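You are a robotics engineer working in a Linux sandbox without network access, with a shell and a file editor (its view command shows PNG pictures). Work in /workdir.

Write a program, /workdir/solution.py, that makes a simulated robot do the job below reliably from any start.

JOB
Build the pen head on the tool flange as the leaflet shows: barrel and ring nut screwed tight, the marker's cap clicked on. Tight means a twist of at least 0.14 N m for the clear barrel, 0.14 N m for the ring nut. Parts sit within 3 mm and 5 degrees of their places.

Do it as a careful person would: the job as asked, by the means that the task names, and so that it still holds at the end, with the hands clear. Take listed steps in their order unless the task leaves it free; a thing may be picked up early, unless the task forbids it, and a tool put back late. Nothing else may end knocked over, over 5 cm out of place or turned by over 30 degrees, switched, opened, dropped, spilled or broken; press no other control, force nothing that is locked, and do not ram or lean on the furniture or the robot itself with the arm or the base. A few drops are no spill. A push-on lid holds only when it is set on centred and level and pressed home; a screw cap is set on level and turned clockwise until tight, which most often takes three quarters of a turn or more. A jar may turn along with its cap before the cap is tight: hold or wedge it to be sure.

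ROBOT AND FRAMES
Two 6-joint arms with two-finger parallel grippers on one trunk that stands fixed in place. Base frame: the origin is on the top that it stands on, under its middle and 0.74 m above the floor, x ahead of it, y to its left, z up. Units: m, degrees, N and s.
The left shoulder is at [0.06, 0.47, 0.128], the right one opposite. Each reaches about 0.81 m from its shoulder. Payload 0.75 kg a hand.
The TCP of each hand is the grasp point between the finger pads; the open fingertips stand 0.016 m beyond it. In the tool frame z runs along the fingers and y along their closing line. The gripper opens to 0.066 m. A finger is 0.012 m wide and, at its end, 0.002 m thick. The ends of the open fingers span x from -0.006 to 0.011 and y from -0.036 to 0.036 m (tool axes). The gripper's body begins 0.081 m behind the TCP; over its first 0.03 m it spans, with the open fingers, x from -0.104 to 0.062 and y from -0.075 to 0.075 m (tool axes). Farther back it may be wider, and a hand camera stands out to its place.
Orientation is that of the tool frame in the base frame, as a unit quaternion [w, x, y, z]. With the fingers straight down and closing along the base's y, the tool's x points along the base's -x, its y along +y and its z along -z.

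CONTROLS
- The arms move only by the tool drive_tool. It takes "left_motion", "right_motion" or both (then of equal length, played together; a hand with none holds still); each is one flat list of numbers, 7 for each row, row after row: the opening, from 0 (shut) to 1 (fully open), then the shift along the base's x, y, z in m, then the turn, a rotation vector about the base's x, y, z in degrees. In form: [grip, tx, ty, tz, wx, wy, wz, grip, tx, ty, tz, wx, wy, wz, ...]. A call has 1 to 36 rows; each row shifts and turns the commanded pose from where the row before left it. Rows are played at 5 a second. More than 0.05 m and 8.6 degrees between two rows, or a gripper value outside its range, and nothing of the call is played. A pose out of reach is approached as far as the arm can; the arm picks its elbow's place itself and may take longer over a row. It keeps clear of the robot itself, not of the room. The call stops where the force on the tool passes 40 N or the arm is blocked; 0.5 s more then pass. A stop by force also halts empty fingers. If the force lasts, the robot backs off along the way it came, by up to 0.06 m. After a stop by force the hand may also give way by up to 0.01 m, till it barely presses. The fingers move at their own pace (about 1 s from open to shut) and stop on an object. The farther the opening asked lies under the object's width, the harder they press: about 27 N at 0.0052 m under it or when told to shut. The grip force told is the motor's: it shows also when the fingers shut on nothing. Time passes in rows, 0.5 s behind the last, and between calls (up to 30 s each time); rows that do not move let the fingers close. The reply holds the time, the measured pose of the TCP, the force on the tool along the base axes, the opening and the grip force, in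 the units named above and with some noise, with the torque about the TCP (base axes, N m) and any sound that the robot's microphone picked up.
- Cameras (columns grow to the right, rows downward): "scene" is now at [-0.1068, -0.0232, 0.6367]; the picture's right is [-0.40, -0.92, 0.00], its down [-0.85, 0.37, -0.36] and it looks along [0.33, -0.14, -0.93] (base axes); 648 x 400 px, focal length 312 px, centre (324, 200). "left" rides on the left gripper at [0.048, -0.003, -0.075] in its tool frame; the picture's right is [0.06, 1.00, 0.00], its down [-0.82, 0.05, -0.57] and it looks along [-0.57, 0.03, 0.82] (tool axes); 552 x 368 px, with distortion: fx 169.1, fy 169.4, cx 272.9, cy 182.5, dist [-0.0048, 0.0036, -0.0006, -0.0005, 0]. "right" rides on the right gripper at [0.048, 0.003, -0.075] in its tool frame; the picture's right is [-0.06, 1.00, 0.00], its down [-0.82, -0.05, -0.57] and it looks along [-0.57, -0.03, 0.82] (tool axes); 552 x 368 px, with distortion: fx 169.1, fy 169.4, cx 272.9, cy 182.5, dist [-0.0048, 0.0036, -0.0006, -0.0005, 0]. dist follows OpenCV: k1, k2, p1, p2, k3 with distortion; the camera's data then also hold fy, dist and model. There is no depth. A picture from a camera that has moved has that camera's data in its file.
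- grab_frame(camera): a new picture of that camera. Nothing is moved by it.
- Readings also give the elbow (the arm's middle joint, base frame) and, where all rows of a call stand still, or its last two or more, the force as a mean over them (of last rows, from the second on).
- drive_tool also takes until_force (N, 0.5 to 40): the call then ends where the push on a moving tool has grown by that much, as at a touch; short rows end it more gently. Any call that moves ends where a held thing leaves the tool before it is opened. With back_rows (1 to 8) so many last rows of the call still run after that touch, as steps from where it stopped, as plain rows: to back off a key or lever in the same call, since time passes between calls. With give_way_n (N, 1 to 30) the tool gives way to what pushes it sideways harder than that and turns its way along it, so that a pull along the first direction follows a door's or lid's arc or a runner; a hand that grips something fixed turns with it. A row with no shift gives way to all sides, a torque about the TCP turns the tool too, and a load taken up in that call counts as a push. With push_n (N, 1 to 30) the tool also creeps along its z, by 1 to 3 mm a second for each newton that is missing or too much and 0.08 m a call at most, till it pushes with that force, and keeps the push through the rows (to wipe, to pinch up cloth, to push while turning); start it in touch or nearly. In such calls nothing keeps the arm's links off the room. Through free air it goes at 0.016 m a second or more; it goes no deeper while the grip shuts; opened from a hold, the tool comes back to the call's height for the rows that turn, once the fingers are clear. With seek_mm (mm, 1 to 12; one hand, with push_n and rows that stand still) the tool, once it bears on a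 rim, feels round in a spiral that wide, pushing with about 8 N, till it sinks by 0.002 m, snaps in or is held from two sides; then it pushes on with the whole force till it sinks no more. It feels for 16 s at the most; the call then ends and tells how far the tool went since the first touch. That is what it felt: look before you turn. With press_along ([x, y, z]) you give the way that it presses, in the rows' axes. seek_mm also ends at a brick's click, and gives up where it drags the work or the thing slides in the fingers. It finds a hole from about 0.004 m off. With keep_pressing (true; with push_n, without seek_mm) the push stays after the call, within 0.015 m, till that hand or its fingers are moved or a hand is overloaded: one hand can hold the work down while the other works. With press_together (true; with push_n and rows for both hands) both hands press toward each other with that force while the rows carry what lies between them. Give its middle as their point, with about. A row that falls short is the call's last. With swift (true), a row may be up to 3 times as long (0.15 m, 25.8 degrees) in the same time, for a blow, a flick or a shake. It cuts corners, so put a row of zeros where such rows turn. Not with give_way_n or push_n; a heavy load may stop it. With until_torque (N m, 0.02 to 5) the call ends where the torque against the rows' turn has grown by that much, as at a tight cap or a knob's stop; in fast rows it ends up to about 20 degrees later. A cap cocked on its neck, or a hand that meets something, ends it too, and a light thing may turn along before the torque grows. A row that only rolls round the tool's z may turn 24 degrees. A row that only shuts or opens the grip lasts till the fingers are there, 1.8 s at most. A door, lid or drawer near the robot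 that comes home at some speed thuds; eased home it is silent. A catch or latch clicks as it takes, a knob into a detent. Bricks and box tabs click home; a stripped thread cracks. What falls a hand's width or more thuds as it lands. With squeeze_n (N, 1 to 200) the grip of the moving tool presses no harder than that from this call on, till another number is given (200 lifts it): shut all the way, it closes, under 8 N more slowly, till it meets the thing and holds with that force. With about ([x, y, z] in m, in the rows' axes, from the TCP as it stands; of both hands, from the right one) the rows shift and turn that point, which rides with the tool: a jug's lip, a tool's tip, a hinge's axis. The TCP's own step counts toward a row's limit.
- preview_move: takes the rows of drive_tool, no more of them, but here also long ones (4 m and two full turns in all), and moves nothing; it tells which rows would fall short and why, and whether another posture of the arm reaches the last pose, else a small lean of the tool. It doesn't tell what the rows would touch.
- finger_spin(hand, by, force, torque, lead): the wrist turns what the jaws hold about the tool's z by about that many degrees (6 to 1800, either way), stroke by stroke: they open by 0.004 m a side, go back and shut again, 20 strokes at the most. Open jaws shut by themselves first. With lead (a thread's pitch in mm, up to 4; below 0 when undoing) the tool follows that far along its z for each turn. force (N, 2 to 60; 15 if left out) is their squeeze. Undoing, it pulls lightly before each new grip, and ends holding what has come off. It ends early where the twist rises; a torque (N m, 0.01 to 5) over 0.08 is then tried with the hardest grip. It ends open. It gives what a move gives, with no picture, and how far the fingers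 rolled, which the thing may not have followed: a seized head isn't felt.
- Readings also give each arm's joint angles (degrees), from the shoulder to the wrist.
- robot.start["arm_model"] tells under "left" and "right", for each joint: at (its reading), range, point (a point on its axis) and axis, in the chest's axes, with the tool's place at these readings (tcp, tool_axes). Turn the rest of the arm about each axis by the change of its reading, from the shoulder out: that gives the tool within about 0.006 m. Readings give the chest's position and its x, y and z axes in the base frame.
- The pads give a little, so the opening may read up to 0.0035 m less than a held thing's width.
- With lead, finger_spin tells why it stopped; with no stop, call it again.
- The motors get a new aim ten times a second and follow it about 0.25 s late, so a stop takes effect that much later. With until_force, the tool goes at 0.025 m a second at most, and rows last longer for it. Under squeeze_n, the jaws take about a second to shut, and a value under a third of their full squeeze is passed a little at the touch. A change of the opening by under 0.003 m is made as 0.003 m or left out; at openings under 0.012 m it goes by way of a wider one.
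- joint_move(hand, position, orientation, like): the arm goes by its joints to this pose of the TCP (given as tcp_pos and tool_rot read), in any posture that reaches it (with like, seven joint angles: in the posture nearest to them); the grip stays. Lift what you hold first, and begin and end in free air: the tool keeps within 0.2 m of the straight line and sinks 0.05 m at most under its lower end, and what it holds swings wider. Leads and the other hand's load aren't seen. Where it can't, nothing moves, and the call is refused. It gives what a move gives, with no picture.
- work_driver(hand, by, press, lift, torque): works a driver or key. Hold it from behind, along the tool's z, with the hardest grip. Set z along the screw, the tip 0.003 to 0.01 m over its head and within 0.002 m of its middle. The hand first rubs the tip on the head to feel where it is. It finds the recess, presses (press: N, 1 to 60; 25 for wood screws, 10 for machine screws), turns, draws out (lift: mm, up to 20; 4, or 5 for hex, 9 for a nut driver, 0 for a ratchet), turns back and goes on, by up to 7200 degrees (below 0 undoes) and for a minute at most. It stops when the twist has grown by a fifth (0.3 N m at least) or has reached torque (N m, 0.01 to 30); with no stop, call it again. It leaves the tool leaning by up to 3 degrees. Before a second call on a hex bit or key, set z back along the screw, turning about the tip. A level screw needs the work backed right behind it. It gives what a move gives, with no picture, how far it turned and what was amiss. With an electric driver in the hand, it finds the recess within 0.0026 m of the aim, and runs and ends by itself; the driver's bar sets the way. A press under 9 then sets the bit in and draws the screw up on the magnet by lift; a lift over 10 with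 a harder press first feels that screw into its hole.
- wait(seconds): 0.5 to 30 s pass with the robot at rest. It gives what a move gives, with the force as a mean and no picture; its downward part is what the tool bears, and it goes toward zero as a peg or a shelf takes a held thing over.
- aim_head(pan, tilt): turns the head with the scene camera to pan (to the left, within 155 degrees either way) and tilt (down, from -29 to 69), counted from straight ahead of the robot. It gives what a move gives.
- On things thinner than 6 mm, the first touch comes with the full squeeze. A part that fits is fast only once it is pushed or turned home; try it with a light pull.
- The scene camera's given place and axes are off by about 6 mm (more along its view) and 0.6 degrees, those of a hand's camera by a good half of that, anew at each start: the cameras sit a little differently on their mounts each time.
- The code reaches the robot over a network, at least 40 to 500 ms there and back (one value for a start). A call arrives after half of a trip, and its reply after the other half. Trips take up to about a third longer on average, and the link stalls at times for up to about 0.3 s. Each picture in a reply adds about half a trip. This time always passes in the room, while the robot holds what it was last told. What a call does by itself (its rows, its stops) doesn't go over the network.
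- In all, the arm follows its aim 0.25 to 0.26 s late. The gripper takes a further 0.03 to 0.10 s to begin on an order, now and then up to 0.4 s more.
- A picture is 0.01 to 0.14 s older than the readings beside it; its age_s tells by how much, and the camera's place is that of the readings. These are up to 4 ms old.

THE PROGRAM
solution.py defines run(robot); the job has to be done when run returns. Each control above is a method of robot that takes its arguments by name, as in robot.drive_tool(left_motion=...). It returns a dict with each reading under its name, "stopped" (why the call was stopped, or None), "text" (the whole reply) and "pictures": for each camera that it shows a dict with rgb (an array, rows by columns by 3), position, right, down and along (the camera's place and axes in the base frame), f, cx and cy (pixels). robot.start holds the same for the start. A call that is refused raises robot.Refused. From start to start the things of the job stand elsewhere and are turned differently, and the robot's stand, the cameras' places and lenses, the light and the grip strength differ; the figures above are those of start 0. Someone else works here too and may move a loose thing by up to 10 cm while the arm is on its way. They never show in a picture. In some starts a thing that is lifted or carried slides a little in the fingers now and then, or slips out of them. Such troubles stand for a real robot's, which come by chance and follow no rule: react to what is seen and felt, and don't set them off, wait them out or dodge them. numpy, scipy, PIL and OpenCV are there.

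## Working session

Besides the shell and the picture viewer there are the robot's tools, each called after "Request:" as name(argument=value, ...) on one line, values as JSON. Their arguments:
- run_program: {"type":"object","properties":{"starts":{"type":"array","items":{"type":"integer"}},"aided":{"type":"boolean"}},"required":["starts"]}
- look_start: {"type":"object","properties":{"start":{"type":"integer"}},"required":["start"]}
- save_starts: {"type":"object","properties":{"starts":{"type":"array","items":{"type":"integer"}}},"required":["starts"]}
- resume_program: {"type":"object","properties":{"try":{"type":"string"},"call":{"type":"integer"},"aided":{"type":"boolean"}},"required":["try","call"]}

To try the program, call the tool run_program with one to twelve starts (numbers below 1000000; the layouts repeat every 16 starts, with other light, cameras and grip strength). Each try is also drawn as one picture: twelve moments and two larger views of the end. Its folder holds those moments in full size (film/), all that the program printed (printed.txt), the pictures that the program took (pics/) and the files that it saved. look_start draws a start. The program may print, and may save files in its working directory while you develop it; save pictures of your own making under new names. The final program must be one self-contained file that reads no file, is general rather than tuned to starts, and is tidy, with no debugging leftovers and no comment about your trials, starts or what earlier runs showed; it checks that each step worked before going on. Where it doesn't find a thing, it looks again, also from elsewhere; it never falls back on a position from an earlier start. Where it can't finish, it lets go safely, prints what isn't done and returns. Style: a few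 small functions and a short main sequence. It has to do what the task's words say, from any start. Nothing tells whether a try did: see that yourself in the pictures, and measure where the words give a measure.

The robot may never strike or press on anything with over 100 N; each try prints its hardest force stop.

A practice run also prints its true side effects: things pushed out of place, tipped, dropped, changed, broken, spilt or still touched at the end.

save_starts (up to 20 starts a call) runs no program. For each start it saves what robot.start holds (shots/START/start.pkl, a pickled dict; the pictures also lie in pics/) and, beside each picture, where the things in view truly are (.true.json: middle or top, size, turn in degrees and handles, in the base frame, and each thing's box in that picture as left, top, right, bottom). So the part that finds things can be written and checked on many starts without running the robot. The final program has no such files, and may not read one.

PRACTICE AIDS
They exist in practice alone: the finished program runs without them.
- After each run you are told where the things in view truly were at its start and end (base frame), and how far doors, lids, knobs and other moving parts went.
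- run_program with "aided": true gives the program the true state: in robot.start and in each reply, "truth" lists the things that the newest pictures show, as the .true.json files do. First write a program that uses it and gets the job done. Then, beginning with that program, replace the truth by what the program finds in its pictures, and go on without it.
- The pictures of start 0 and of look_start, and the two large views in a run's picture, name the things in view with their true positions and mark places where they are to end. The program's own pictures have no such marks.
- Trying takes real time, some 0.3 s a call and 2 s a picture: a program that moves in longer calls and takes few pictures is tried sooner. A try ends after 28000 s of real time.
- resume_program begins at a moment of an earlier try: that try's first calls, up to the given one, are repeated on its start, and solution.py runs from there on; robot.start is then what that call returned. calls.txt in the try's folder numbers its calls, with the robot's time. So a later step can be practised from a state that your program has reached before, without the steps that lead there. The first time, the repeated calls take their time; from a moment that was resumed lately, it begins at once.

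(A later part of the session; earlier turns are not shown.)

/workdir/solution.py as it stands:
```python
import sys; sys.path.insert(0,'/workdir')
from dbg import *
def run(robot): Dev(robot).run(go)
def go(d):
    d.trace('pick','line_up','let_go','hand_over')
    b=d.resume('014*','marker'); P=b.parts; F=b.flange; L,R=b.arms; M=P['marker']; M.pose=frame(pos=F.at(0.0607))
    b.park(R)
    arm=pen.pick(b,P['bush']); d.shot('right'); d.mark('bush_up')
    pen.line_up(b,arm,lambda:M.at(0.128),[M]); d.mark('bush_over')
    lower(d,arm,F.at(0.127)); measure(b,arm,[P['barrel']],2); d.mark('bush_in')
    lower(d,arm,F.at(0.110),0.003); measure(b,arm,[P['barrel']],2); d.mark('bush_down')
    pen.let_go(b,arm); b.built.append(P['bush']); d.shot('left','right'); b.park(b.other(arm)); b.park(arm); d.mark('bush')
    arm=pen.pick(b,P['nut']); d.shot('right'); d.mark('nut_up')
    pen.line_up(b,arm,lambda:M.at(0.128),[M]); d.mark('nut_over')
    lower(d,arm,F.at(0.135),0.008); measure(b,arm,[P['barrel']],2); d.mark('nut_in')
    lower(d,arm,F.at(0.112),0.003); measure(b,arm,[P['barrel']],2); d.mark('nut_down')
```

View /workdir/tmp/m.png

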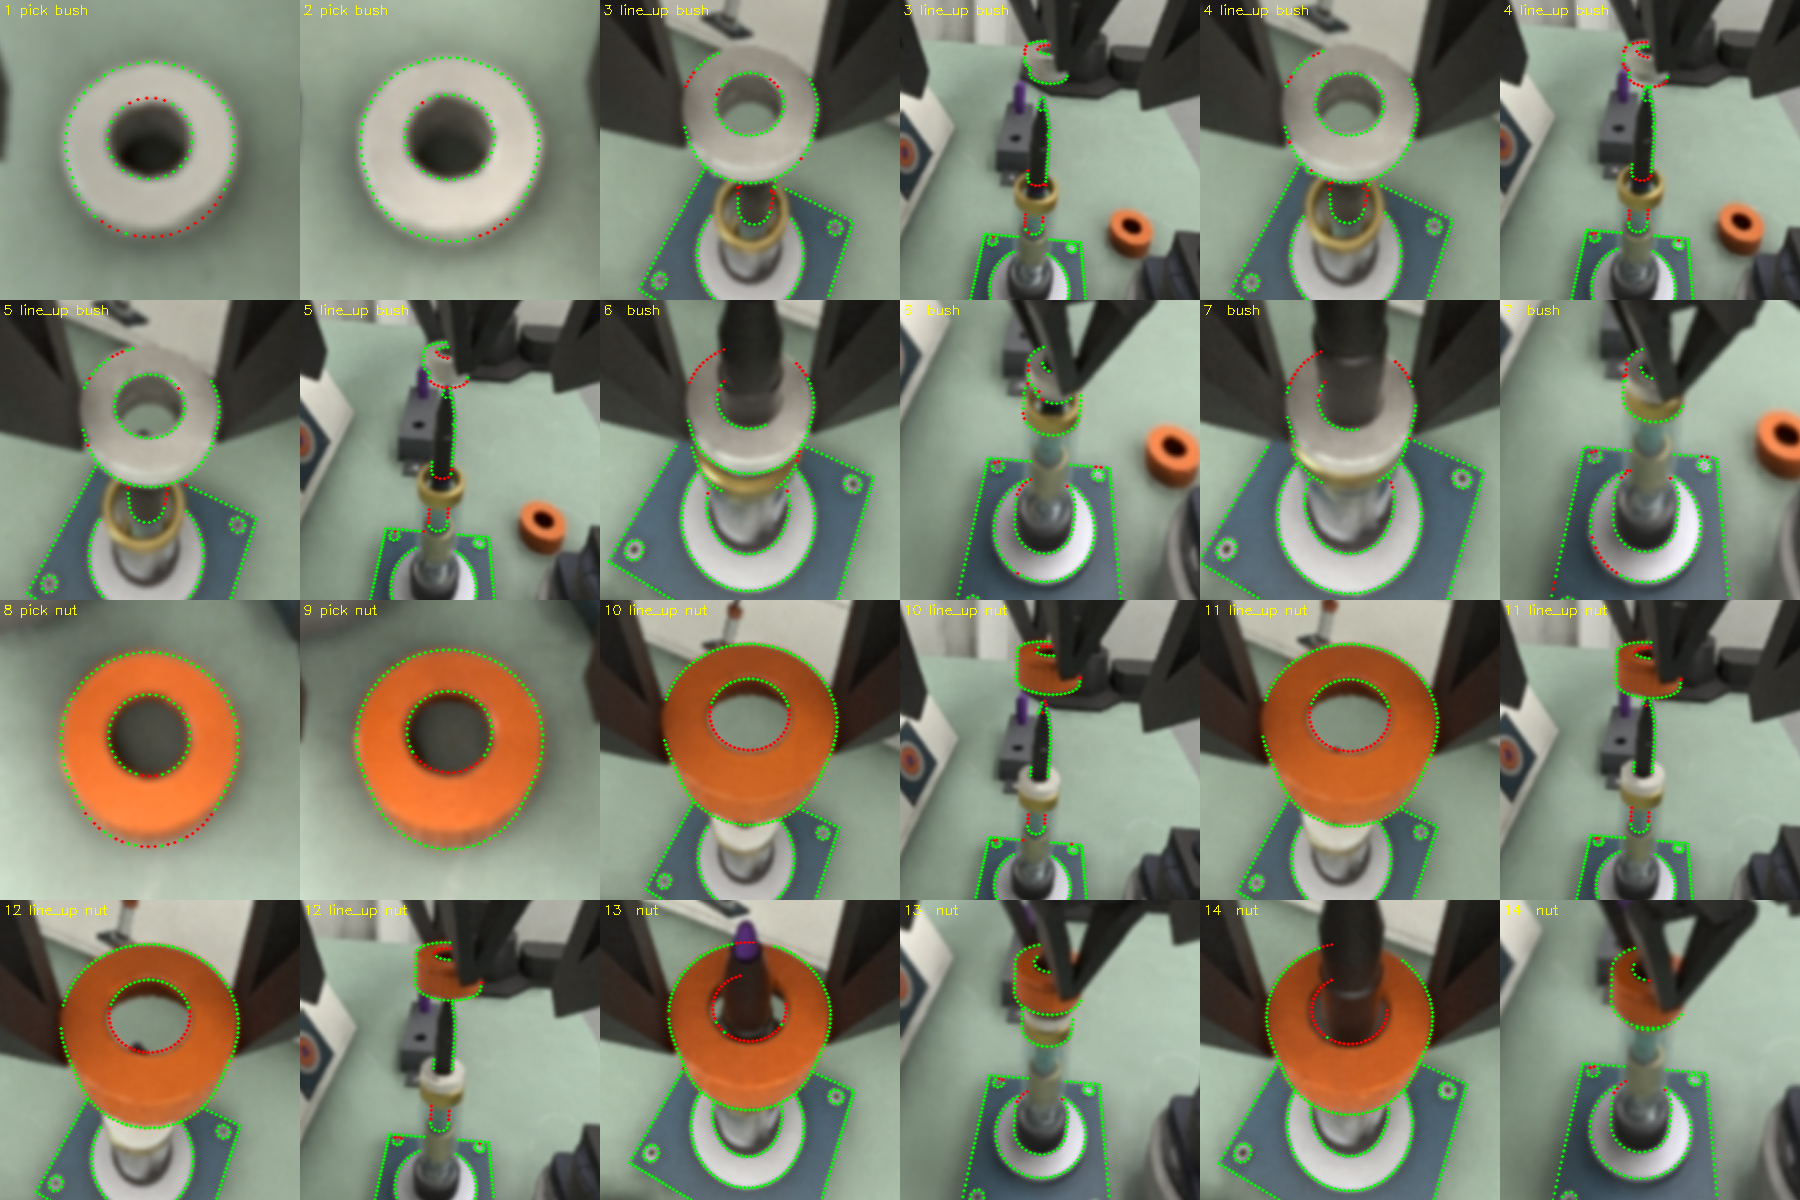

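```bash
cd /workdir && ls && wc -l src/*.py dbg.py solution.py && cat build.sh && cat src/a_base.py src/b_arm.py
```

```text
__pycache__
build.sh
dbg.py
dev0.py
pen.py
pics
runs
shots
solution.py
src
start0
tmp
vis0.py
   80 src/a_base.py
  161 src/b_arm.py
   47 src/c_shapes.py
  246 src/d_vision.py
   78 src/d_zparts.py
   49 src/e_calib.py
  129 src/f_bench.py
  204 src/g_hands.py
  117 dbg.py
   16 solution.py
 1127 total
cd /workdir; cat src/*.py > pen.py
import itertools

import cv2
import numpy as np
from scipy.optimize import least_squares
from scipy.spatial import ConvexHull
from scipy.spatial.transform import Rotation

MM = 0.001
DEG = np.pi / 180
UP = np.array([0.0, 0.0, 1.0])


class Trouble(Exception):
    """A step did not work out."""


# ---------------------------------------------------------------- frames

def frame(rot=np.eye(3), pos=(0, 0, 0)):
    pose = np.eye(4)
    pose[:3, :3], pose[:3, 3] = rot, pos
    return pose


def turn(vector):
    return cv2.Rodrigues(np.array(vector, float))[0]


def turn_between(new, old):
    return Rotation.from_matrix(new[:3, :3] @ old[:3, :3].T).as_rotvec()


def apply(pose, points):
    return np.asarray(points) @ pose[:3, :3].T + pose[:3, 3]


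def inverse(pose):
    return frame(pose[:3, :3].T, -pose[:3, :3].T @ pose[:3, 3])


def unit(vectors):
    vectors = np.asarray(vectors, float)
    return vectors / (np.linalg.norm(vectors, axis=-1, keepdims=True) + 1e-12)


def moved(pose, shift=(0, 0, 0), rotation=(0, 0, 0), about=None):
    """The pose turned about a point (its own origin if none is given), then shifted."""
    about = pose[:3, 3] if about is None else about
    rot = turn(rotation)
    return frame(rot @ pose[:3, :3], rot @ (pose[:3, 3] - about) + about + shift)


def swing(old, new):
    """The shortest turn that takes one direction into another."""
    axis = np.cross(unit(old), unit(new))
    return unit(axis) * np.arctan2(np.linalg.norm(axis), unit(old) @ unit(new))


def angle(a, b):
    return np.linalg.norm(swing(a, b))


def along(pos, axis=UP):
    """A frame at pos whose z is the axis."""
    return frame(turn(swing(UP, axis)), pos)


def heading(yaw):
    return np.array([np.cos(yaw), np.sin(yaw), 0.0])


def hand_pose(pos, yaw, pitch=0.0):
    """Fingers down with the camera on the side of yaw; pitch leans the wrist toward that side."""
    x = heading(yaw)
    return frame(np.c_[x, np.cross(-UP, x), -UP] @ turn([0, -pitch, 0]), pos)


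def pose_gap(new, old):
    return np.r_[new[:3, 3] - old[:3, 3], turn_between(new, old)]


# ---------------------------------------------------------------- arms

FULL_OPENING = 66 * MM
FRICTION_BAND = np.array([0.3, 0.65, 0.35, 0, 0, 0]) * DEG


class Arm:
    """One arm: kinematics with calibrated joint offsets, and moves that servo on the readings."""

    def __init__(self, robot, name):
        self.robot, self.name = robot, name
        model = robot.start['arm_model'][name]
        self.joints = [i for i, axis in enumerate(model['axis']) if any(axis)]
        chest = np.array(robot.start['chest position'])
        self.axes = unit(np.array(model['axis'])[self.joints])
        self.points = np.array(model['point'])[self.joints] + chest
        self.zero = np.array(model['at'])[self.joints] * DEG
        self.limits = np.array(model['range'])[self.joints] * DEG
        self.tool = frame(Rotation.from_matrix(np.array(model['tool_axes']).T).as_matrix(), model['tcp'] + chest)
        self.shoulder = self.points[1]
        self.side = np.sign(self.shoulder[1])
        self.offsets = np.zeros(6)
        self.lag = np.zeros(6)
        self.grip = 1.0
        self.load, self.hold = None, None
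        self.take(robot.start)
        self.mount = inverse(self.pose) @ camera_pose(robot.start['pictures'][name])

    def forward(self, q):
        """The tool's pose and the Jacobian at these joint angles."""
        pose, axes, points = np.eye(4), [], []
        for axis, point, change in zip(self.axes, self.points, q - self.zero):
            axes.append(pose[:3, :3] @ axis)
            points.append(apply(pose, point))
            rot = turn(axis * change)
            pose = pose @ frame(rot, point - rot @ point)
        pose = pose @ self.tool
        return pose, np.vstack([np.cross(axes, pose[:3, 3] - points).T, np.transpose(axes)])

    def solve(self, goal, q, rounds=40):
        """Joint angles near q that give the pose, and whether they do."""
        for _ in range(rounds):
            pose, jacobian = self.forward(q)
            gap = pose_gap(goal, pose)
            if np.abs(gap).max() < 2e-5:
                break
            step = np.linalg.solve(jacobian.T @ jacobian + 1e-5 * np.eye(6), jacobian.T @ gap)
            q = q + step / max(1.0, np.abs(step).max() / 0.5)
        return q, np.abs(gap).max() < MM

    def posture(self, goal, margin=3 * DEG):
        """The readings at which the hand is truly at the goal, elbow up and wrist unflipped; None if out of reach."""
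        wrist = apply(goal, [0, 0, -0.2]) - self.shoulder
        ahead = self.points[4] - self.shoulder
        bearing = np.arctan2(wrist[1], wrist[0]) - np.arctan2(ahead[1], ahead[0])
        seed = np.array([self.zero[0] + bearing * self.axes[0][2], 0, 110 * DEG, 0, 60 * DEG, 0])
        seed[5] = -turn_between(self.forward(seed)[0], goal) @ self.forward(seed)[1][3:, 5]
        q, solved = self.solve(goal, seed)
        if q[4] < 0:
            q = q + [0, 0, 0, np.pi, -2 * q[4], np.pi]
        q = (q - self.offsets + np.pi) % (2 * np.pi) - np.pi
        inside = np.all((q > self.limits[:, 0] + margin) & (q < self.limits[:, 1] - margin))
        return q if solved and inside and q[2] > 15 * DEG else None

    def can(self, goal):
        """Whether the hand reaches a pose with the wrist well bent."""
        q = self.posture(goal, 8 * DEG)
        return q is not None and q[4] > 15 * DEG

    def take(self, reply):
        w, x, y, z = reply[self.name + '_tool_rot']
        read = frame(Rotation.from_quat([x, y, z, w]).as_matrix(), reply[self.name + '_tcp_pos'])
        self.q = self.solve(read, np.array(reply[self.name + '_joint angles'])[self.joints] * DEG, 4)[0]
        self.width = reply[self.name + '_grip_width']
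        self.reply = reply
        return reply

    @property
    def pose(self):
        return self.forward(self.q + self.offsets)[0]

    def drive(self, steps, **options):
        """Play rows of shift and turn (radians) at the present grip."""
        rows = [[self.grip, *step[:3], *np.degrees(step[3:])] for step in np.array(steps, float)]
        for first in range(0, len(rows), 36):
            motion = np.ravel(rows[first:first + 36]).tolist()
            reply = self.take(self.robot.drive_tool(**{self.name + '_motion': motion}, **options))
            if reply['stopped']:
                break
        return reply

    def way(self, start, end, stride):
        """Poses between two postures: along a straight line, turning as the joints would."""
        begin, finish = self.forward(start)[0][:3, 3], self.forward(end)[0][:3, 3]
        rows = int(np.linalg.norm(finish - begin) / stride) + 1
        while True:
            poses = [frame(self.forward(start + (end - start) * t)[0][:3, :3], begin + (finish - begin) * t)
                     for t in np.linspace(0, 1, rows + 1)]
            if max(np.linalg.norm(turn_between(b, a)) for a, b in zip(poses, poses[1:])) < 8 * DEG:
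                return poses
            rows += 1 + rows // 4

    def steps_to(self, goal, stride):
        target = self.posture(goal)
        if target is None:
            raise Trouble(f'the {self.name} hand cannot reach {goal[:3, 3].round(3)}')
        poses = self.way(self.q, target, stride)
        return [pose_gap(b, a) for a, b in zip(poses, poses[1:])]

    def move(self, goal, stride=0.03, **options):
        """Go straight to a true pose."""
        start = self.q
        reply = self.drive([*self.steps_to(goal, stride), np.zeros(6)], **options)
        self.lag = np.clip(self.lag + self.q - start, -FRICTION_BAND, FRICTION_BAND)
        return reply

    def nudge(self, gap, **options):
        """A small move that also takes up the friction of joints that turn back. The wrist, which moves in
        jerks, is left alone while the hand's direction is good enough."""
        jacobian = self.forward(self.q + self.offsets)[1]
        if np.linalg.norm(gap[3:]) < 0.8 * DEG and np.linalg.norm(gap[:3]) < 3 * MM:
            wanted = np.r_[np.linalg.solve(jacobian[:3, :3], gap[:3]), 0, 0, 0]
        else:
            wanted = np.linalg.solve(jacobian.T @ jacobian + 1e-5 * np.eye(6), jacobian.T @ gap)
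        slack = np.sign(wanted) * FRICTION_BAND - self.lag
        order = wanted + 0.6 * slack * np.minimum(np.abs(wanted) / (0.2 * DEG), 1)
        before = self.q
        step = pose_gap(self.forward(before + order)[0], self.forward(before)[0])
        rows = int(max(np.linalg.norm(step[:3]) / (6 * MM), np.linalg.norm(step[3:]) / (3 * DEG))) + 1
        reply = self.drive([step / rows] * rows, **options)
        self.lag = np.clip(self.lag + order - (self.q - before), -FRICTION_BAND, FRICTION_BAND)
        return reply

    def settle(self, goal, within=1 * MM, tries=10):
        """Nudge until the hand is at a true pose; height counts half."""
        for _ in range(tries):
            gap = pose_gap(goal, self.pose)
            if np.linalg.norm(gap[:3] * [1, 1, 0.5]) < within and np.linalg.norm(gap[3:]) < DEG:
                return True
            self.nudge(gap)
        return False

    def putting(self, place, axis=UP):
        """The pose of the hand that puts the lower end of its load at a place, along an axis."""
        load = self.pose @ self.hold
        return moved(self.pose, place - load[:3, 3], swing(load[:3, 2], axis), about=load[:3, 3])

    def look(self):
        picture = self.robot.grab_frame(camera=self.name)['pictures'][self.name]
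        return View(picture, self.pose @ self.mount, self)

    def open_to(self, width, **options):
        self.grip = float(np.clip(width / FULL_OPENING, 0, 1))
        return self.drive(np.zeros((2, 6)), **options)


def camera_pose(picture):
    axes = np.c_[picture['right'], picture['down'], picture['along']]
    return frame(Rotation.from_matrix(axes).as_matrix(), picture['position'])
```

```bash
cd /workdir && cat src/c_shapes.py src/d_vision.py
```

```text
# ---------------------------------------------------------------- shapes

class Solid:
    """A convex piece of a thing, from its corners in mm. Without a material it only hides what is behind it."""

    def __init__(self, corners, material=None):
        self.corners, self.material = np.array(corners, float) * MM, material
        self.faces = np.unique(ConvexHull(self.corners).equations.round(8), axis=0)


def lathe(material, *rings, at=(0, 0), sides=32):
    """A round solid from (radius, height) pairs."""
    around = np.arange(sides) * 2 * np.pi / sides
    return Solid([(at[0] + r * np.cos(a), at[1] + r * np.sin(a), z) for r, z in rings for a in around], material)


def rod(material, radius, low, high, **where):
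    return lathe(material, (radius, low), (radius, high), **where)


def block(material, xs, ys, zs):
    return Solid(list(itertools.product(xs, ys, zs)), material)


def taper(material, *sections):
    """A solid from rectangular sections: (x range, y range, z)."""
    return Solid([(x, y, z) for xs, ys, z in sections for x in xs for y in ys], material)


def fingers(width):
    sections = (((-2.5, 8.8), (-0.3, 2), 17.5), ((-17, 27.5), (5.5, 24), -44), ((-18, 23), (6, 25), -80))
    return [taper(None, *[(xs, side * (np.array(ys) + width / MM / 2), z) for xs, ys, z in sections]) for side in (1, -1)]


PALM = [block(None, (-24, 26), (-75, 75), (-103, -80)), rod(None, 40, -225, -103, sides=8),
        block(None, (-106, -30), (-26, 26), (-138, -92)), block(None, (25, 62), (-10, 10), (-92, -68))]
FLANGE = [block('blue', (-45, 45), (-50, 50), (0, 11)), rod(None, 31, 11, 20.5), rod('metal', 31.1, 20.5, 20.7, sides=48),
          *[rod('metal', 4.1, 13.8, 14, at=at, sides=16) for at in itertools.product((-36, 36), (-41, 41))],
          rod('brass', 9.9, 20.7, 33), rod(None, 5.5, 33, 50)]
STAND = [block('black', (-20, 20), (-53, 53), (0, 40)), block(None, (-11, 11), (-75, 75), (0, 6))]
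LEAFLET = [taper('white', ((0, 2), (-212, 212), 0), ((151, 153), (-212, 212), 265)),
           taper(None, ((4, 195), (-208, 208), 0), ((152, 156), (-208, 208), 262))]
TRUNK = [rod(None, 52, 0, 45, sides=12), rod(None, 42, 45, 95, sides=12),
         taper(None, ((-22, 24), (-22, 22), 70), ((-240, -195), (-22, 22), 600)),
         *[rod(None, radius, 0, height, at=(60, y), sides=12) for y in (-470, 470) for radius, height in ((103, 22), (70, 150))]]


# ---------------------------------------------------------------- seeing

TABLE_COLOUR = np.array([132.0, 148.0, 130.0])

# For each material, the mix of red, green and blue in which it stands out from its surroundings.
CONTRAST = {
    'blue': (-1.0, 0.0, 0.0), 'metal': (1.0, 0.0, 0.0), 'brass': (1.0, 0.0, -1.0), 'orange': (0.8, -0.8, 0.0),
    'white': (0.6, 0.0, 0.4), 'black': (-0.3, -0.4, -0.3), 'purple': (0.5, -1.0, 0.5), 'teal': (-1.0, 1.0, 0.0),
    'steel': (1.1, -2.0, 1.1), 'clear': (-0.5, -0.5, 1.0), 'hole': (-0.6, -0.2, -0.2),
}


class Body:
    """Something with a pose, and with how sure that pose is: mm along and degrees about its own axes."""

    def __init__(self, solids, pose, shift=0.0, tilt=0.0):
        self.solids = solids
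        self.believe(pose, shift, tilt)

    def believe(self, pose, shift=0.0, tilt=0.0):
        self.pose = self.prior = pose
        self.doubt = np.r_[np.broadcast_to(shift, 3) * MM, np.broadcast_to(tilt, 3) * DEG] + 1e-6
        return self

    @property
    def place(self):
        return self.pose[:3, 3]

    @property
    def axis(self):
        return self.pose[:3, 2]

    def at(self, height):
        return self.place + self.axis * height


class View(Body):
    """A picture, balanced on the table's green, and its camera."""

    def __init__(self, picture, pose, arm=None):
        super().__init__([], pose)
        self.arm = arm
        self.focal = np.array([picture['f'], picture.get('fy', picture['f'])])
        self.centre = np.array([picture['cx'], picture['cy']])
        self.lens = np.array(picture.get('dist', np.zeros(5)), float)
        rgb = picture['rgb'].astype(np.float32)
        self.image = cv2.GaussianBlur(rgb * (TABLE_COLOUR / table_colour(rgb)).astype(np.float32), (0, 0), 0.7)
        self.fingers = [] if arm is None else [Body(fingers(arm.width), arm.pose)]

    def project(self, points):
        local = (points - self.place) @ self.pose[:3, :3]
        x, y = np.moveaxis(local[..., :2] / np.maximum(local[..., 2:], 5 * MM), -1, 0)
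        k1, k2, p1, p2, _ = self.lens
        r2 = np.minimum(x * x + y * y, 5)
        radial = 1 + k1 * r2 + k2 * r2 * r2
        bent = [x * radial + 2 * p1 * x * y + p2 * (r2 + 2 * x * x), y * radial + p1 * (r2 + 2 * y * y) + 2 * p2 * x * y]
        return np.stack(bent, -1) * self.focal + self.centre

    def rays(self, pixels):
        flat = ((np.asarray(pixels, float) - self.centre) / self.focal).reshape(-1, 1, 2)
        flat = cv2.undistortPoints(flat, np.eye(3), self.lens)[:, 0]
        return (np.c_[flat, np.ones(len(flat))] @ self.pose[:3, :3].T).reshape(*np.shape(pixels)[:-1], 3)

    def on_level(self, pixels, height):
        rays = self.rays(pixels)
        return self.place + rays * (height - self.place[2]) / rays[..., 2:]

    def flow(self, points):
        """Pixels moved per metre that each point moves, as 2 by 3 matrices."""
        return np.stack([self.project(points + d) - self.project(points) for d in np.eye(3) * 1e-5], -1) / 1e-5

    def inside(self, pixels, margin=3):
        return np.all((pixels > margin) & (pixels < np.array(self.image.shape[1::-1]) - 1 - margin), axis=-1)


def table_colour(rgb):
    small = cv2.resize(rgb, None, fx=0.25, fy=0.25, interpolation=cv2.INTER_AREA).reshape(-1, 3) + 1
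    red, green, blue = np.log(small).T
    usable = (small[:, 1] > 60) & (small[:, 1] < 250) & (np.abs(red - blue) < 0.35)
    greenness = np.where(usable, green - (red + blue) / 2, -1)
    return np.median(small[greenness >= np.percentile(greenness, 95)], axis=0)


def sample(image, pixels):
    pixels = pixels.astype(np.float32)
    return cv2.remap(image, pixels[..., 0], pixels[..., 1], cv2.INTER_LINEAR, borderMode=cv2.BORDER_REPLICATE)


def likeness(colours, material):
    """From 0 to 1, how much these colours look like a material."""
    def ramp(value, none, full):
        return np.clip((value - none) / (full - none), 0, 1)

    level = colours.mean(-1) + 8
    red, blue = (colours[..., 0] - colours[..., 1]) / level, (colours[..., 2] - colours[..., 1]) / level
    grey = ramp(red + blue, -0.21, -0.09) * ramp(np.abs(red) + np.abs(blue), 0.35, 0.2)
    return {
        'orange': ramp(red, 0.4, 0.65) * ramp(blue, 0, -0.2), 'brass': ramp(blue, -0.22, -0.42) * ramp(red, 0.65, 0.48),
        'purple': ramp(red, 0.08, 0.25) * ramp(blue, 0.15, 0.4), 'teal': ramp(red, -0.22, -0.38) * ramp(level, 50, 80),
        'white': grey * ramp(level, 130, 160), 'steel': grey * ramp(level, 40, 70),
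        'clear': ramp(blue - red, 0.02, 0.08) * ramp(level, 80, 105), 'black': ramp(level, 110, 75), 'hole': level / -45,
    }[material]


def first_hit(view, pixels, bodies, through=('clear',)):
    """For each pixel, the solid that is seen there, or None."""
    rays = view.rays(pixels)
    nearest, seen = np.full(len(rays), np.inf), np.full(len(rays), None)
    for body in bodies:
        eye, local = apply(inverse(body.pose), view.place), rays @ body.pose[:3, :3]
        for solid in body.solids:
            if solid.material in through:
                continue
            corners = apply(body.pose, solid.corners)
            box, behind = view.project(corners), ((corners - view.place) @ view.axis).min() < 0.01
            near = np.flatnonzero(behind | np.all((pixels > box.min(0) - 2) & (pixels < box.max(0) + 2), axis=1))
            slope = local[near] @ solid.faces[:, :3].T + 1e-12
            reach = -(solid.faces[:, :3] @ eye + solid.faces[:, 3]) / slope
            enter, leave = np.where(slope < 0, reach, 0).max(1), np.where(slope > 0, reach, np.inf).min(1)
            hit = (0 < enter) & (enter < leave) & (enter < nearest[near])
            nearest[near[hit]], seen[near[hit]] = enter[hit], solid
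    return seen


class Outline:
    """Points on the visible borders of a body's solids in one view, with their outward normals in the picture."""

    def __init__(self, view, body, scene, through=('clear',)):
        self.view, self.body = view, body
        points, normals, owners = [], [], []
        for solid in body.solids:
            if solid.material in (None, *through):
                continue
            pixels = view.project(apply(body.pose, solid.corners))
            ring = cv2.convexHull(pixels.astype(np.float32), returnPoints=False)[:, 0]
            ring = np.r_[ring, ring[0]]
            sides = np.diff(pixels[ring], axis=0)
            marks = np.r_[0, np.cumsum(np.linalg.norm(sides, axis=1))]
            stops = np.linspace(0, marks[-1], int(np.clip(marks[-1] / 2, 8, 160)), endpoint=False) + 0.1
            points.append(np.transpose([np.interp(stops, marks, c) for c in solid.corners[ring].T]))
            normals.append(unit(sides[np.clip(np.searchsorted(marks, stops) - 1, 0, len(sides) - 1)]) @ [[0, -1], [1, 0]])
            owners += [solid] * len(stops)
        points, normals = np.vstack(points), np.vstack(normals)
        pixels = view.project(apply(body.pose, points))
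        flanks = np.r_[pixels - 0.5 * normals, pixels + 2 * normals]
        inner, outer = np.split(first_hit(view, flanks, scene + view.fingers, through), 2)
        keep = view.inside(pixels) & [a is s and (b is None or b.material != s.material)
                                      for s, a, b in zip(owners, inner, outer)]
        self.points, self.normals = points[keep], normals[keep]
        self.materials = np.array([s.material for s in owners])[keep]
        self.mix = np.array([CONTRAST[s.material] for s in owners], np.float32)[keep]

    @property
    def world(self):
        return apply(self.body.pose, self.points)

    def shades(self, pixels):
        """How much each point's material stands out at these pixels (one row of pixels a point)."""
        return np.einsum('nkc,nc->nk', sample(self.view.image, pixels), self.mix)

    def find_edges(self, reach):
        """Look along the normals for the nearest strong fall of contrast."""
        pixels = self.view.project(self.world)
        steps = np.arange(-reach - 1, reach + 1.1, 0.25)
        shades = self.shades(pixels[:, None] + self.normals[:, None] * steps[:, None])
        fall, steps = shades[:, :-4] - shades[:, 4:], steps[2:-2]
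        best = np.argmax(fall * np.exp(-0.5 * (steps / reach) ** 2), axis=1)
        strength = fall[np.arange(len(best)), best]
        weights = np.maximum(fall - 0.6 * strength[:, None], 0) * (np.abs(steps - steps[best, None]) < 1.6) + 1e-9
        self.edges = pixels + self.normals * ((weights @ steps) / weights.sum(1))[:, None]
        self.trust = np.clip((strength - 2) / 6, 0, 1)

    def misses(self):
        return np.sum((self.view.project(self.world) - self.edges) * self.normals, axis=1)

    def flanks(self, shifts, inward, outward):
        """Pixels just inside and just outside each point, for each of many shifts of the body."""
        pixels = self.view.project(self.world)[:, None] + np.einsum('nij,kj->nki', self.view.flow(self.world), shifts)
        return pixels - inward * self.normals[:, None], pixels + outward * self.normals[:, None]

    def response(self, shifts):
        """The summed edge strength for each shift."""
        inner, outer = self.flanks(shifts, 1.5, 1.5)
        return np.clip((self.shades(inner) - self.shades(outer)) / 25, -0.5, 1).sum(0)

    def match(self, shifts):
        """For each shift, how far each material's colour is inside its outline and not outside. One material scores
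        up to 1; each further one adds to that if it is there and takes away if it is not."""
        inner, outer = (sample(self.view.image, pixels) for pixels in self.flanks(shifts, 1.3, 2))
        score = 0.3
        for material in set(self.materials):
            own = self.materials == material
            gain = np.clip(likeness(inner[own], material) - likeness(outer[own], material), -1, 1)
            score += gain.sum(0) / (own.sum() + 1) - 0.3
        return score


def outlines(views, bodies, scene):
    found = [Outline(view, body, scene) for view in views for body in bodies]
    return [outline for outline in found if len(outline.points)]


def lattice(spans, step):
    return np.array(list(itertools.product(*[np.arange(-(s // step), s // step + 1) * step for s in spans]))) * MM


def slide(views, body, others, spans, step):
    """Shift a body to where its outline meets the strongest edges; spans and step in mm, along the base's axes."""
    grid, seen = lattice(spans, step), outlines(views, [body], [body, *others])
    if seen:
        body.pose = moved(body.pose, grid[np.argmax(sum(outline.response(grid) for outline in seen))])


def fit(views, bodies, others=(), reaches=(4, 3, 2, 1.5, 1.5)):
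    """Adjust cameras and bodies, each within its doubt, until outlines lie on edges. Each body gets its support:
    the share of its outline that does."""
    movers = [*views, *bodies]
    slot = {mover: slice(6 * i, 6 * i + 6) for i, mover in enumerate(movers)}
    for reach in reaches:
        seen = outlines(views, bodies, [*bodies, *others])
        for outline in seen:
            outline.find_edges(reach)
        for _ in range(3):
            normal, pull = np.zeros((6 * len(movers),) * 2), np.zeros(6 * len(movers))
            for mover in movers:
                own = np.kron(np.eye(2), mover.prior[:3, :3].T) / mover.doubt[:, None]
                normal[slot[mover], slot[mover]] = own.T @ own
                pull[slot[mover]] = own.T @ own @ pose_gap(mover.prior, mover.pose)
            for outline in seen:
                world, misses = outline.world, outline.misses()
                slope = np.einsum('ni,nij->nj', outline.normals, outline.view.flow(world))
                rows = np.zeros((len(world), len(pull)))
                for mover, sign in ((outline.body, 1), (outline.view, -1)):
                    rows[:, slot[mover]] = sign * np.c_[slope, np.cross(world - mover.place, slope)]
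                weights = 2 * outline.trust / (1 + (4 * misses / reach) ** 2)
                normal += rows.T @ (rows * weights[:, None])
                pull -= rows.T @ (weights * misses)
            change = np.linalg.solve(normal, pull)
            for mover in movers:
                mover.pose = moved(mover.pose, *np.split(change[slot[mover]], 2))
    for body in bodies:
        hits = [outline.trust * (np.abs(outline.misses()) < 0.8) for outline in seen if outline.body is body]
        body.support = np.concatenate(hits).mean() if sum(map(len, hits)) >= 8 else 0.0
    return seen
```

```bash
cd /workdir && cat src/d_zparts.py src/e_calib.py
```

```text
# ---------------------------------------------------------------- finding things

class Part(Body):
    """A loose round part; its origin is the middle of its lower end. Sizes are given in mm.

    colour, mark: its most telling material and how far up that is. waist: how thick it is where it is held.
    pinch: how far up the fingertips go. seat: the height of its lower end in the finished pen head."""

    def __init__(self, name, solids, colour, mark, waist, pinch, seat):
        super().__init__(solids, frame())
        self.name, self.colour = name, colour
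        self.mark, self.waist, self.pinch, self.seat = np.array([mark, waist, pinch, seat]) * MM
        self.corners = np.vstack([solid.corners for solid in solids])
        self.length, self.radius = self.corners[:, 2].max(), self.corners[:, 0].max()
        self.known = False

    def rests(self):
        """The poses in which it may rest on the bench, with its mark over the origin."""
        lean = -2 * DEG * (self.length > 0.09 and self.radius > 0.015)
        lying = [heading(yaw) + lean * UP for yaw in np.arange(0, 360, 6 if self.length > 0.05 else 20) * DEG]
        poses = [frame(), frame(turn([np.pi, 0, 0]))] + [along((0, 0, 0), axis) for axis in lying]
        return [moved(pose, -pose[:3, 2] * self.mark * [1, 1, 0] - UP * apply(pose, self.corners)[:, 2].min()) for pose in poses]


def make_parts():
    return [
        Part('spring', [rod('steel', 8.1, 0, 24)], 'steel', 12, 16.5, 12, 33),
        Part('plunger', [rod('brass', 10.4, 0, 24), rod('hole', 7.2, 24, 24.1)], 'brass', 12, 21, 12, 57),
        Part('barrel', [rod('black', 18, 0, 16), rod('clear', 12.5, 16, 88), rod('brass', 15.3, 88, 100)], 'brass', 94, 30, 82, 20.7),
        Part('marker', [rod('black', 6.3, 0, 21), rod('teal', 6.3, 23, 64), rod('black', 6.3, 66, 104),
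                        lathe('black', (6, 104), (3, 121)), lathe('purple', (2.6, 121), (1, 128))], 'teal', 44, 13, 72, 62),
        Part('bush', [rod('white', 11, 0, 8), rod('white', 14.5, 8, 16), rod('hole', 7.3, 16, 16.1), rod('hole', 7.3, -0.1, 0)], 'white', 14, 29, 10.5, 112.7),
        Part('nut', [rod('orange', 20.1, 0, 20), rod('hole', 9.2, 20, 20.1), rod('hole', 15.5, -0.1, 0)], 'orange', 16, 40, 9, 112),
        Part('cap', [lathe('purple', (7.6, 0), (6.4, 46))], 'purple', 23, 15, 24, 160),
    ]


def find_fixture(view, solids, middle, spans, others):
    """Something that stands on the bench nearly square to the robot."""
    tries = [Body(solids, frame(turn(UP * yaw * DEG), middle)) for yaw in (0, -4, 4)]
    for body in tries:
        slide([view], body, others, spans, 3)
        fit([view], [body.believe(body.pose, (10, 10, 0), (0, 0, 5))], others)
    return max(tries, key=lambda body: body.support)


def patches(view, part, others, count):
    """The pixels where the part's colour stands out most as a patch of its size, on the free bench."""
    grid = lattice((260, 480, 0), 2).reshape(261, 481, 3) + [0.12, 0, min(part.mark, part.radius)]
    pixels = view.project(grid)
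    seen = likeness(sample(view.image, pixels), part.colour) * view.inside(pixels)
    if seen.any():
        seen[seen > 0] *= np.equal(first_hit(view, pixels[seen > 0], others + view.fingers, through=()), None)
    core, wide = (cv2.GaussianBlur(seen, (0, 0), k * part.radius / (2 * MM)) for k in (0.8, 2))
    score = core - wide
    peaks = (score > 0.02) & (score == cv2.dilate(score, np.ones((11, 11))))
    return pixels[peaks][np.argsort(-score[peaks])][:count]


def rate(view, part, pose, others, span=4):
    """How well the part matches the picture near a pose, and the pose where it matches best."""
    body, shifts = Body(part.solids, pose), lattice((span, span, 0), 1)
    outline = Outline(view, body, [body, *others], through=())
    if len(outline.points) < 6:
        return 0.0, pose
    scores = outline.match(shifts)
    return scores.max(), moved(pose, shifts[scores.argmax()])


def spot(view, part, others, count=4):
    """Where and how the part may be resting on the bench: (score, pose) pairs, best first."""
    found = []
    for pixel in patches(view, part, others, count):
        poses = [moved(rest, view.on_level(pixel, apply(rest, UP * part.mark)[2]) * [1, 1, 0]) for rest in part.rests()]
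        found.append(max((rate(view, part, pose, others) for pose in poses), key=lambda pair: pair[0]))
    return sorted(found, key=lambda pair: -pair[0])


# ---------------------------------------------------------------- calibration

def sight_flange(view, flange, span):
    """The true pose of a hand's camera, from the flange in its picture."""
    guess = Body(FLANGE, flange.pose)
    slide([view], guess, [], (span, span, 0), 2)
    view.believe(moved(view.pose, rotation=swing(guess.place - view.place, flange.place - view.place)), 20, 8)
    fit([view], [flange.believe(flange.pose)], reaches=(7, 6, 4, 3, 2, 1.5, 1.5))
    return flange.support > 0.6


def adjust_arms(sightings, flange, first_mounts):
    """Joint offsets, camera mounts and the flange's place that explain where the cameras were seen to be."""
    arms, rough = list(first_mounts), flange.pose

    def use(x):
        for arm, own in zip(arms, x[3:].reshape(-1, 12)):
            arm.offsets, arm.mount = own[:6], moved(first_mounts[arm], own[6:9], own[9:])
        flange.believe(moved(rough, (x[0], x[1], 0), x[2] * UP))

    def errors(x):
        use(x)
        gaps = [pose_gap(arm.forward(q + arm.offsets)[0] @ arm.mount @ seen, flange.pose) for arm, q, seen in sightings]
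        return np.r_[np.ravel(gaps / np.r_[[0.4 * MM] * 3, 0.3 * DEG, 0.3 * DEG, 0.15 * DEG]), x / doubt]

    of_arm = np.r_[[0.5 * DEG] * 3, [2.5 * DEG] * 3, [3.5 * MM] * 3, [0.4 * DEG] * 3]
    doubt = np.r_[8 * MM, 8 * MM, 2 * DEG, np.tile(of_arm, len(arms))]
    use(least_squares(errors, np.zeros(len(doubt)), x_scale=doubt, loss='soft_l1', f_scale=2).x)


# Sideways offset from the flange, height, yaw and pitch of the calibration views.
SIGHTS = [(0.08, 0.20, 90, 0), (0.0, 0.17, 135, 0), (0.0, 0.14, 180, 0), (0.03, 0.12, 90, 0),
          (0.12, 0.17, 90, 30), (0.17, 0.19, 90, 5)]


def calibrate(arms, flange):
    sightings, first_mounts = [], {arm: arm.mount for arm in arms}
    for arm in arms:
        for aside, height, yaw, pitch in SIGHTS:
            arm.move(hand_pose(flange.place + [0, arm.side * aside, height], arm.side * yaw * DEG, pitch * DEG))
            view = arm.look()
            if sight_flange(view, flange, 12 if arm.offsets.any() else 50):
                sightings.append((arm, arm.q, inverse(view.pose) @ flange.pose))
                adjust_arms(sightings, flange, first_mounts)
        arm.move(hand_pose(flange.place + [0, arm.side * 0.17, 0.25], arm.side * 90 * DEG))
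        arm.move(hand_pose([0.17, arm.side * 0.33, 0.28], arm.side * 140 * DEG))
    return sightings
```

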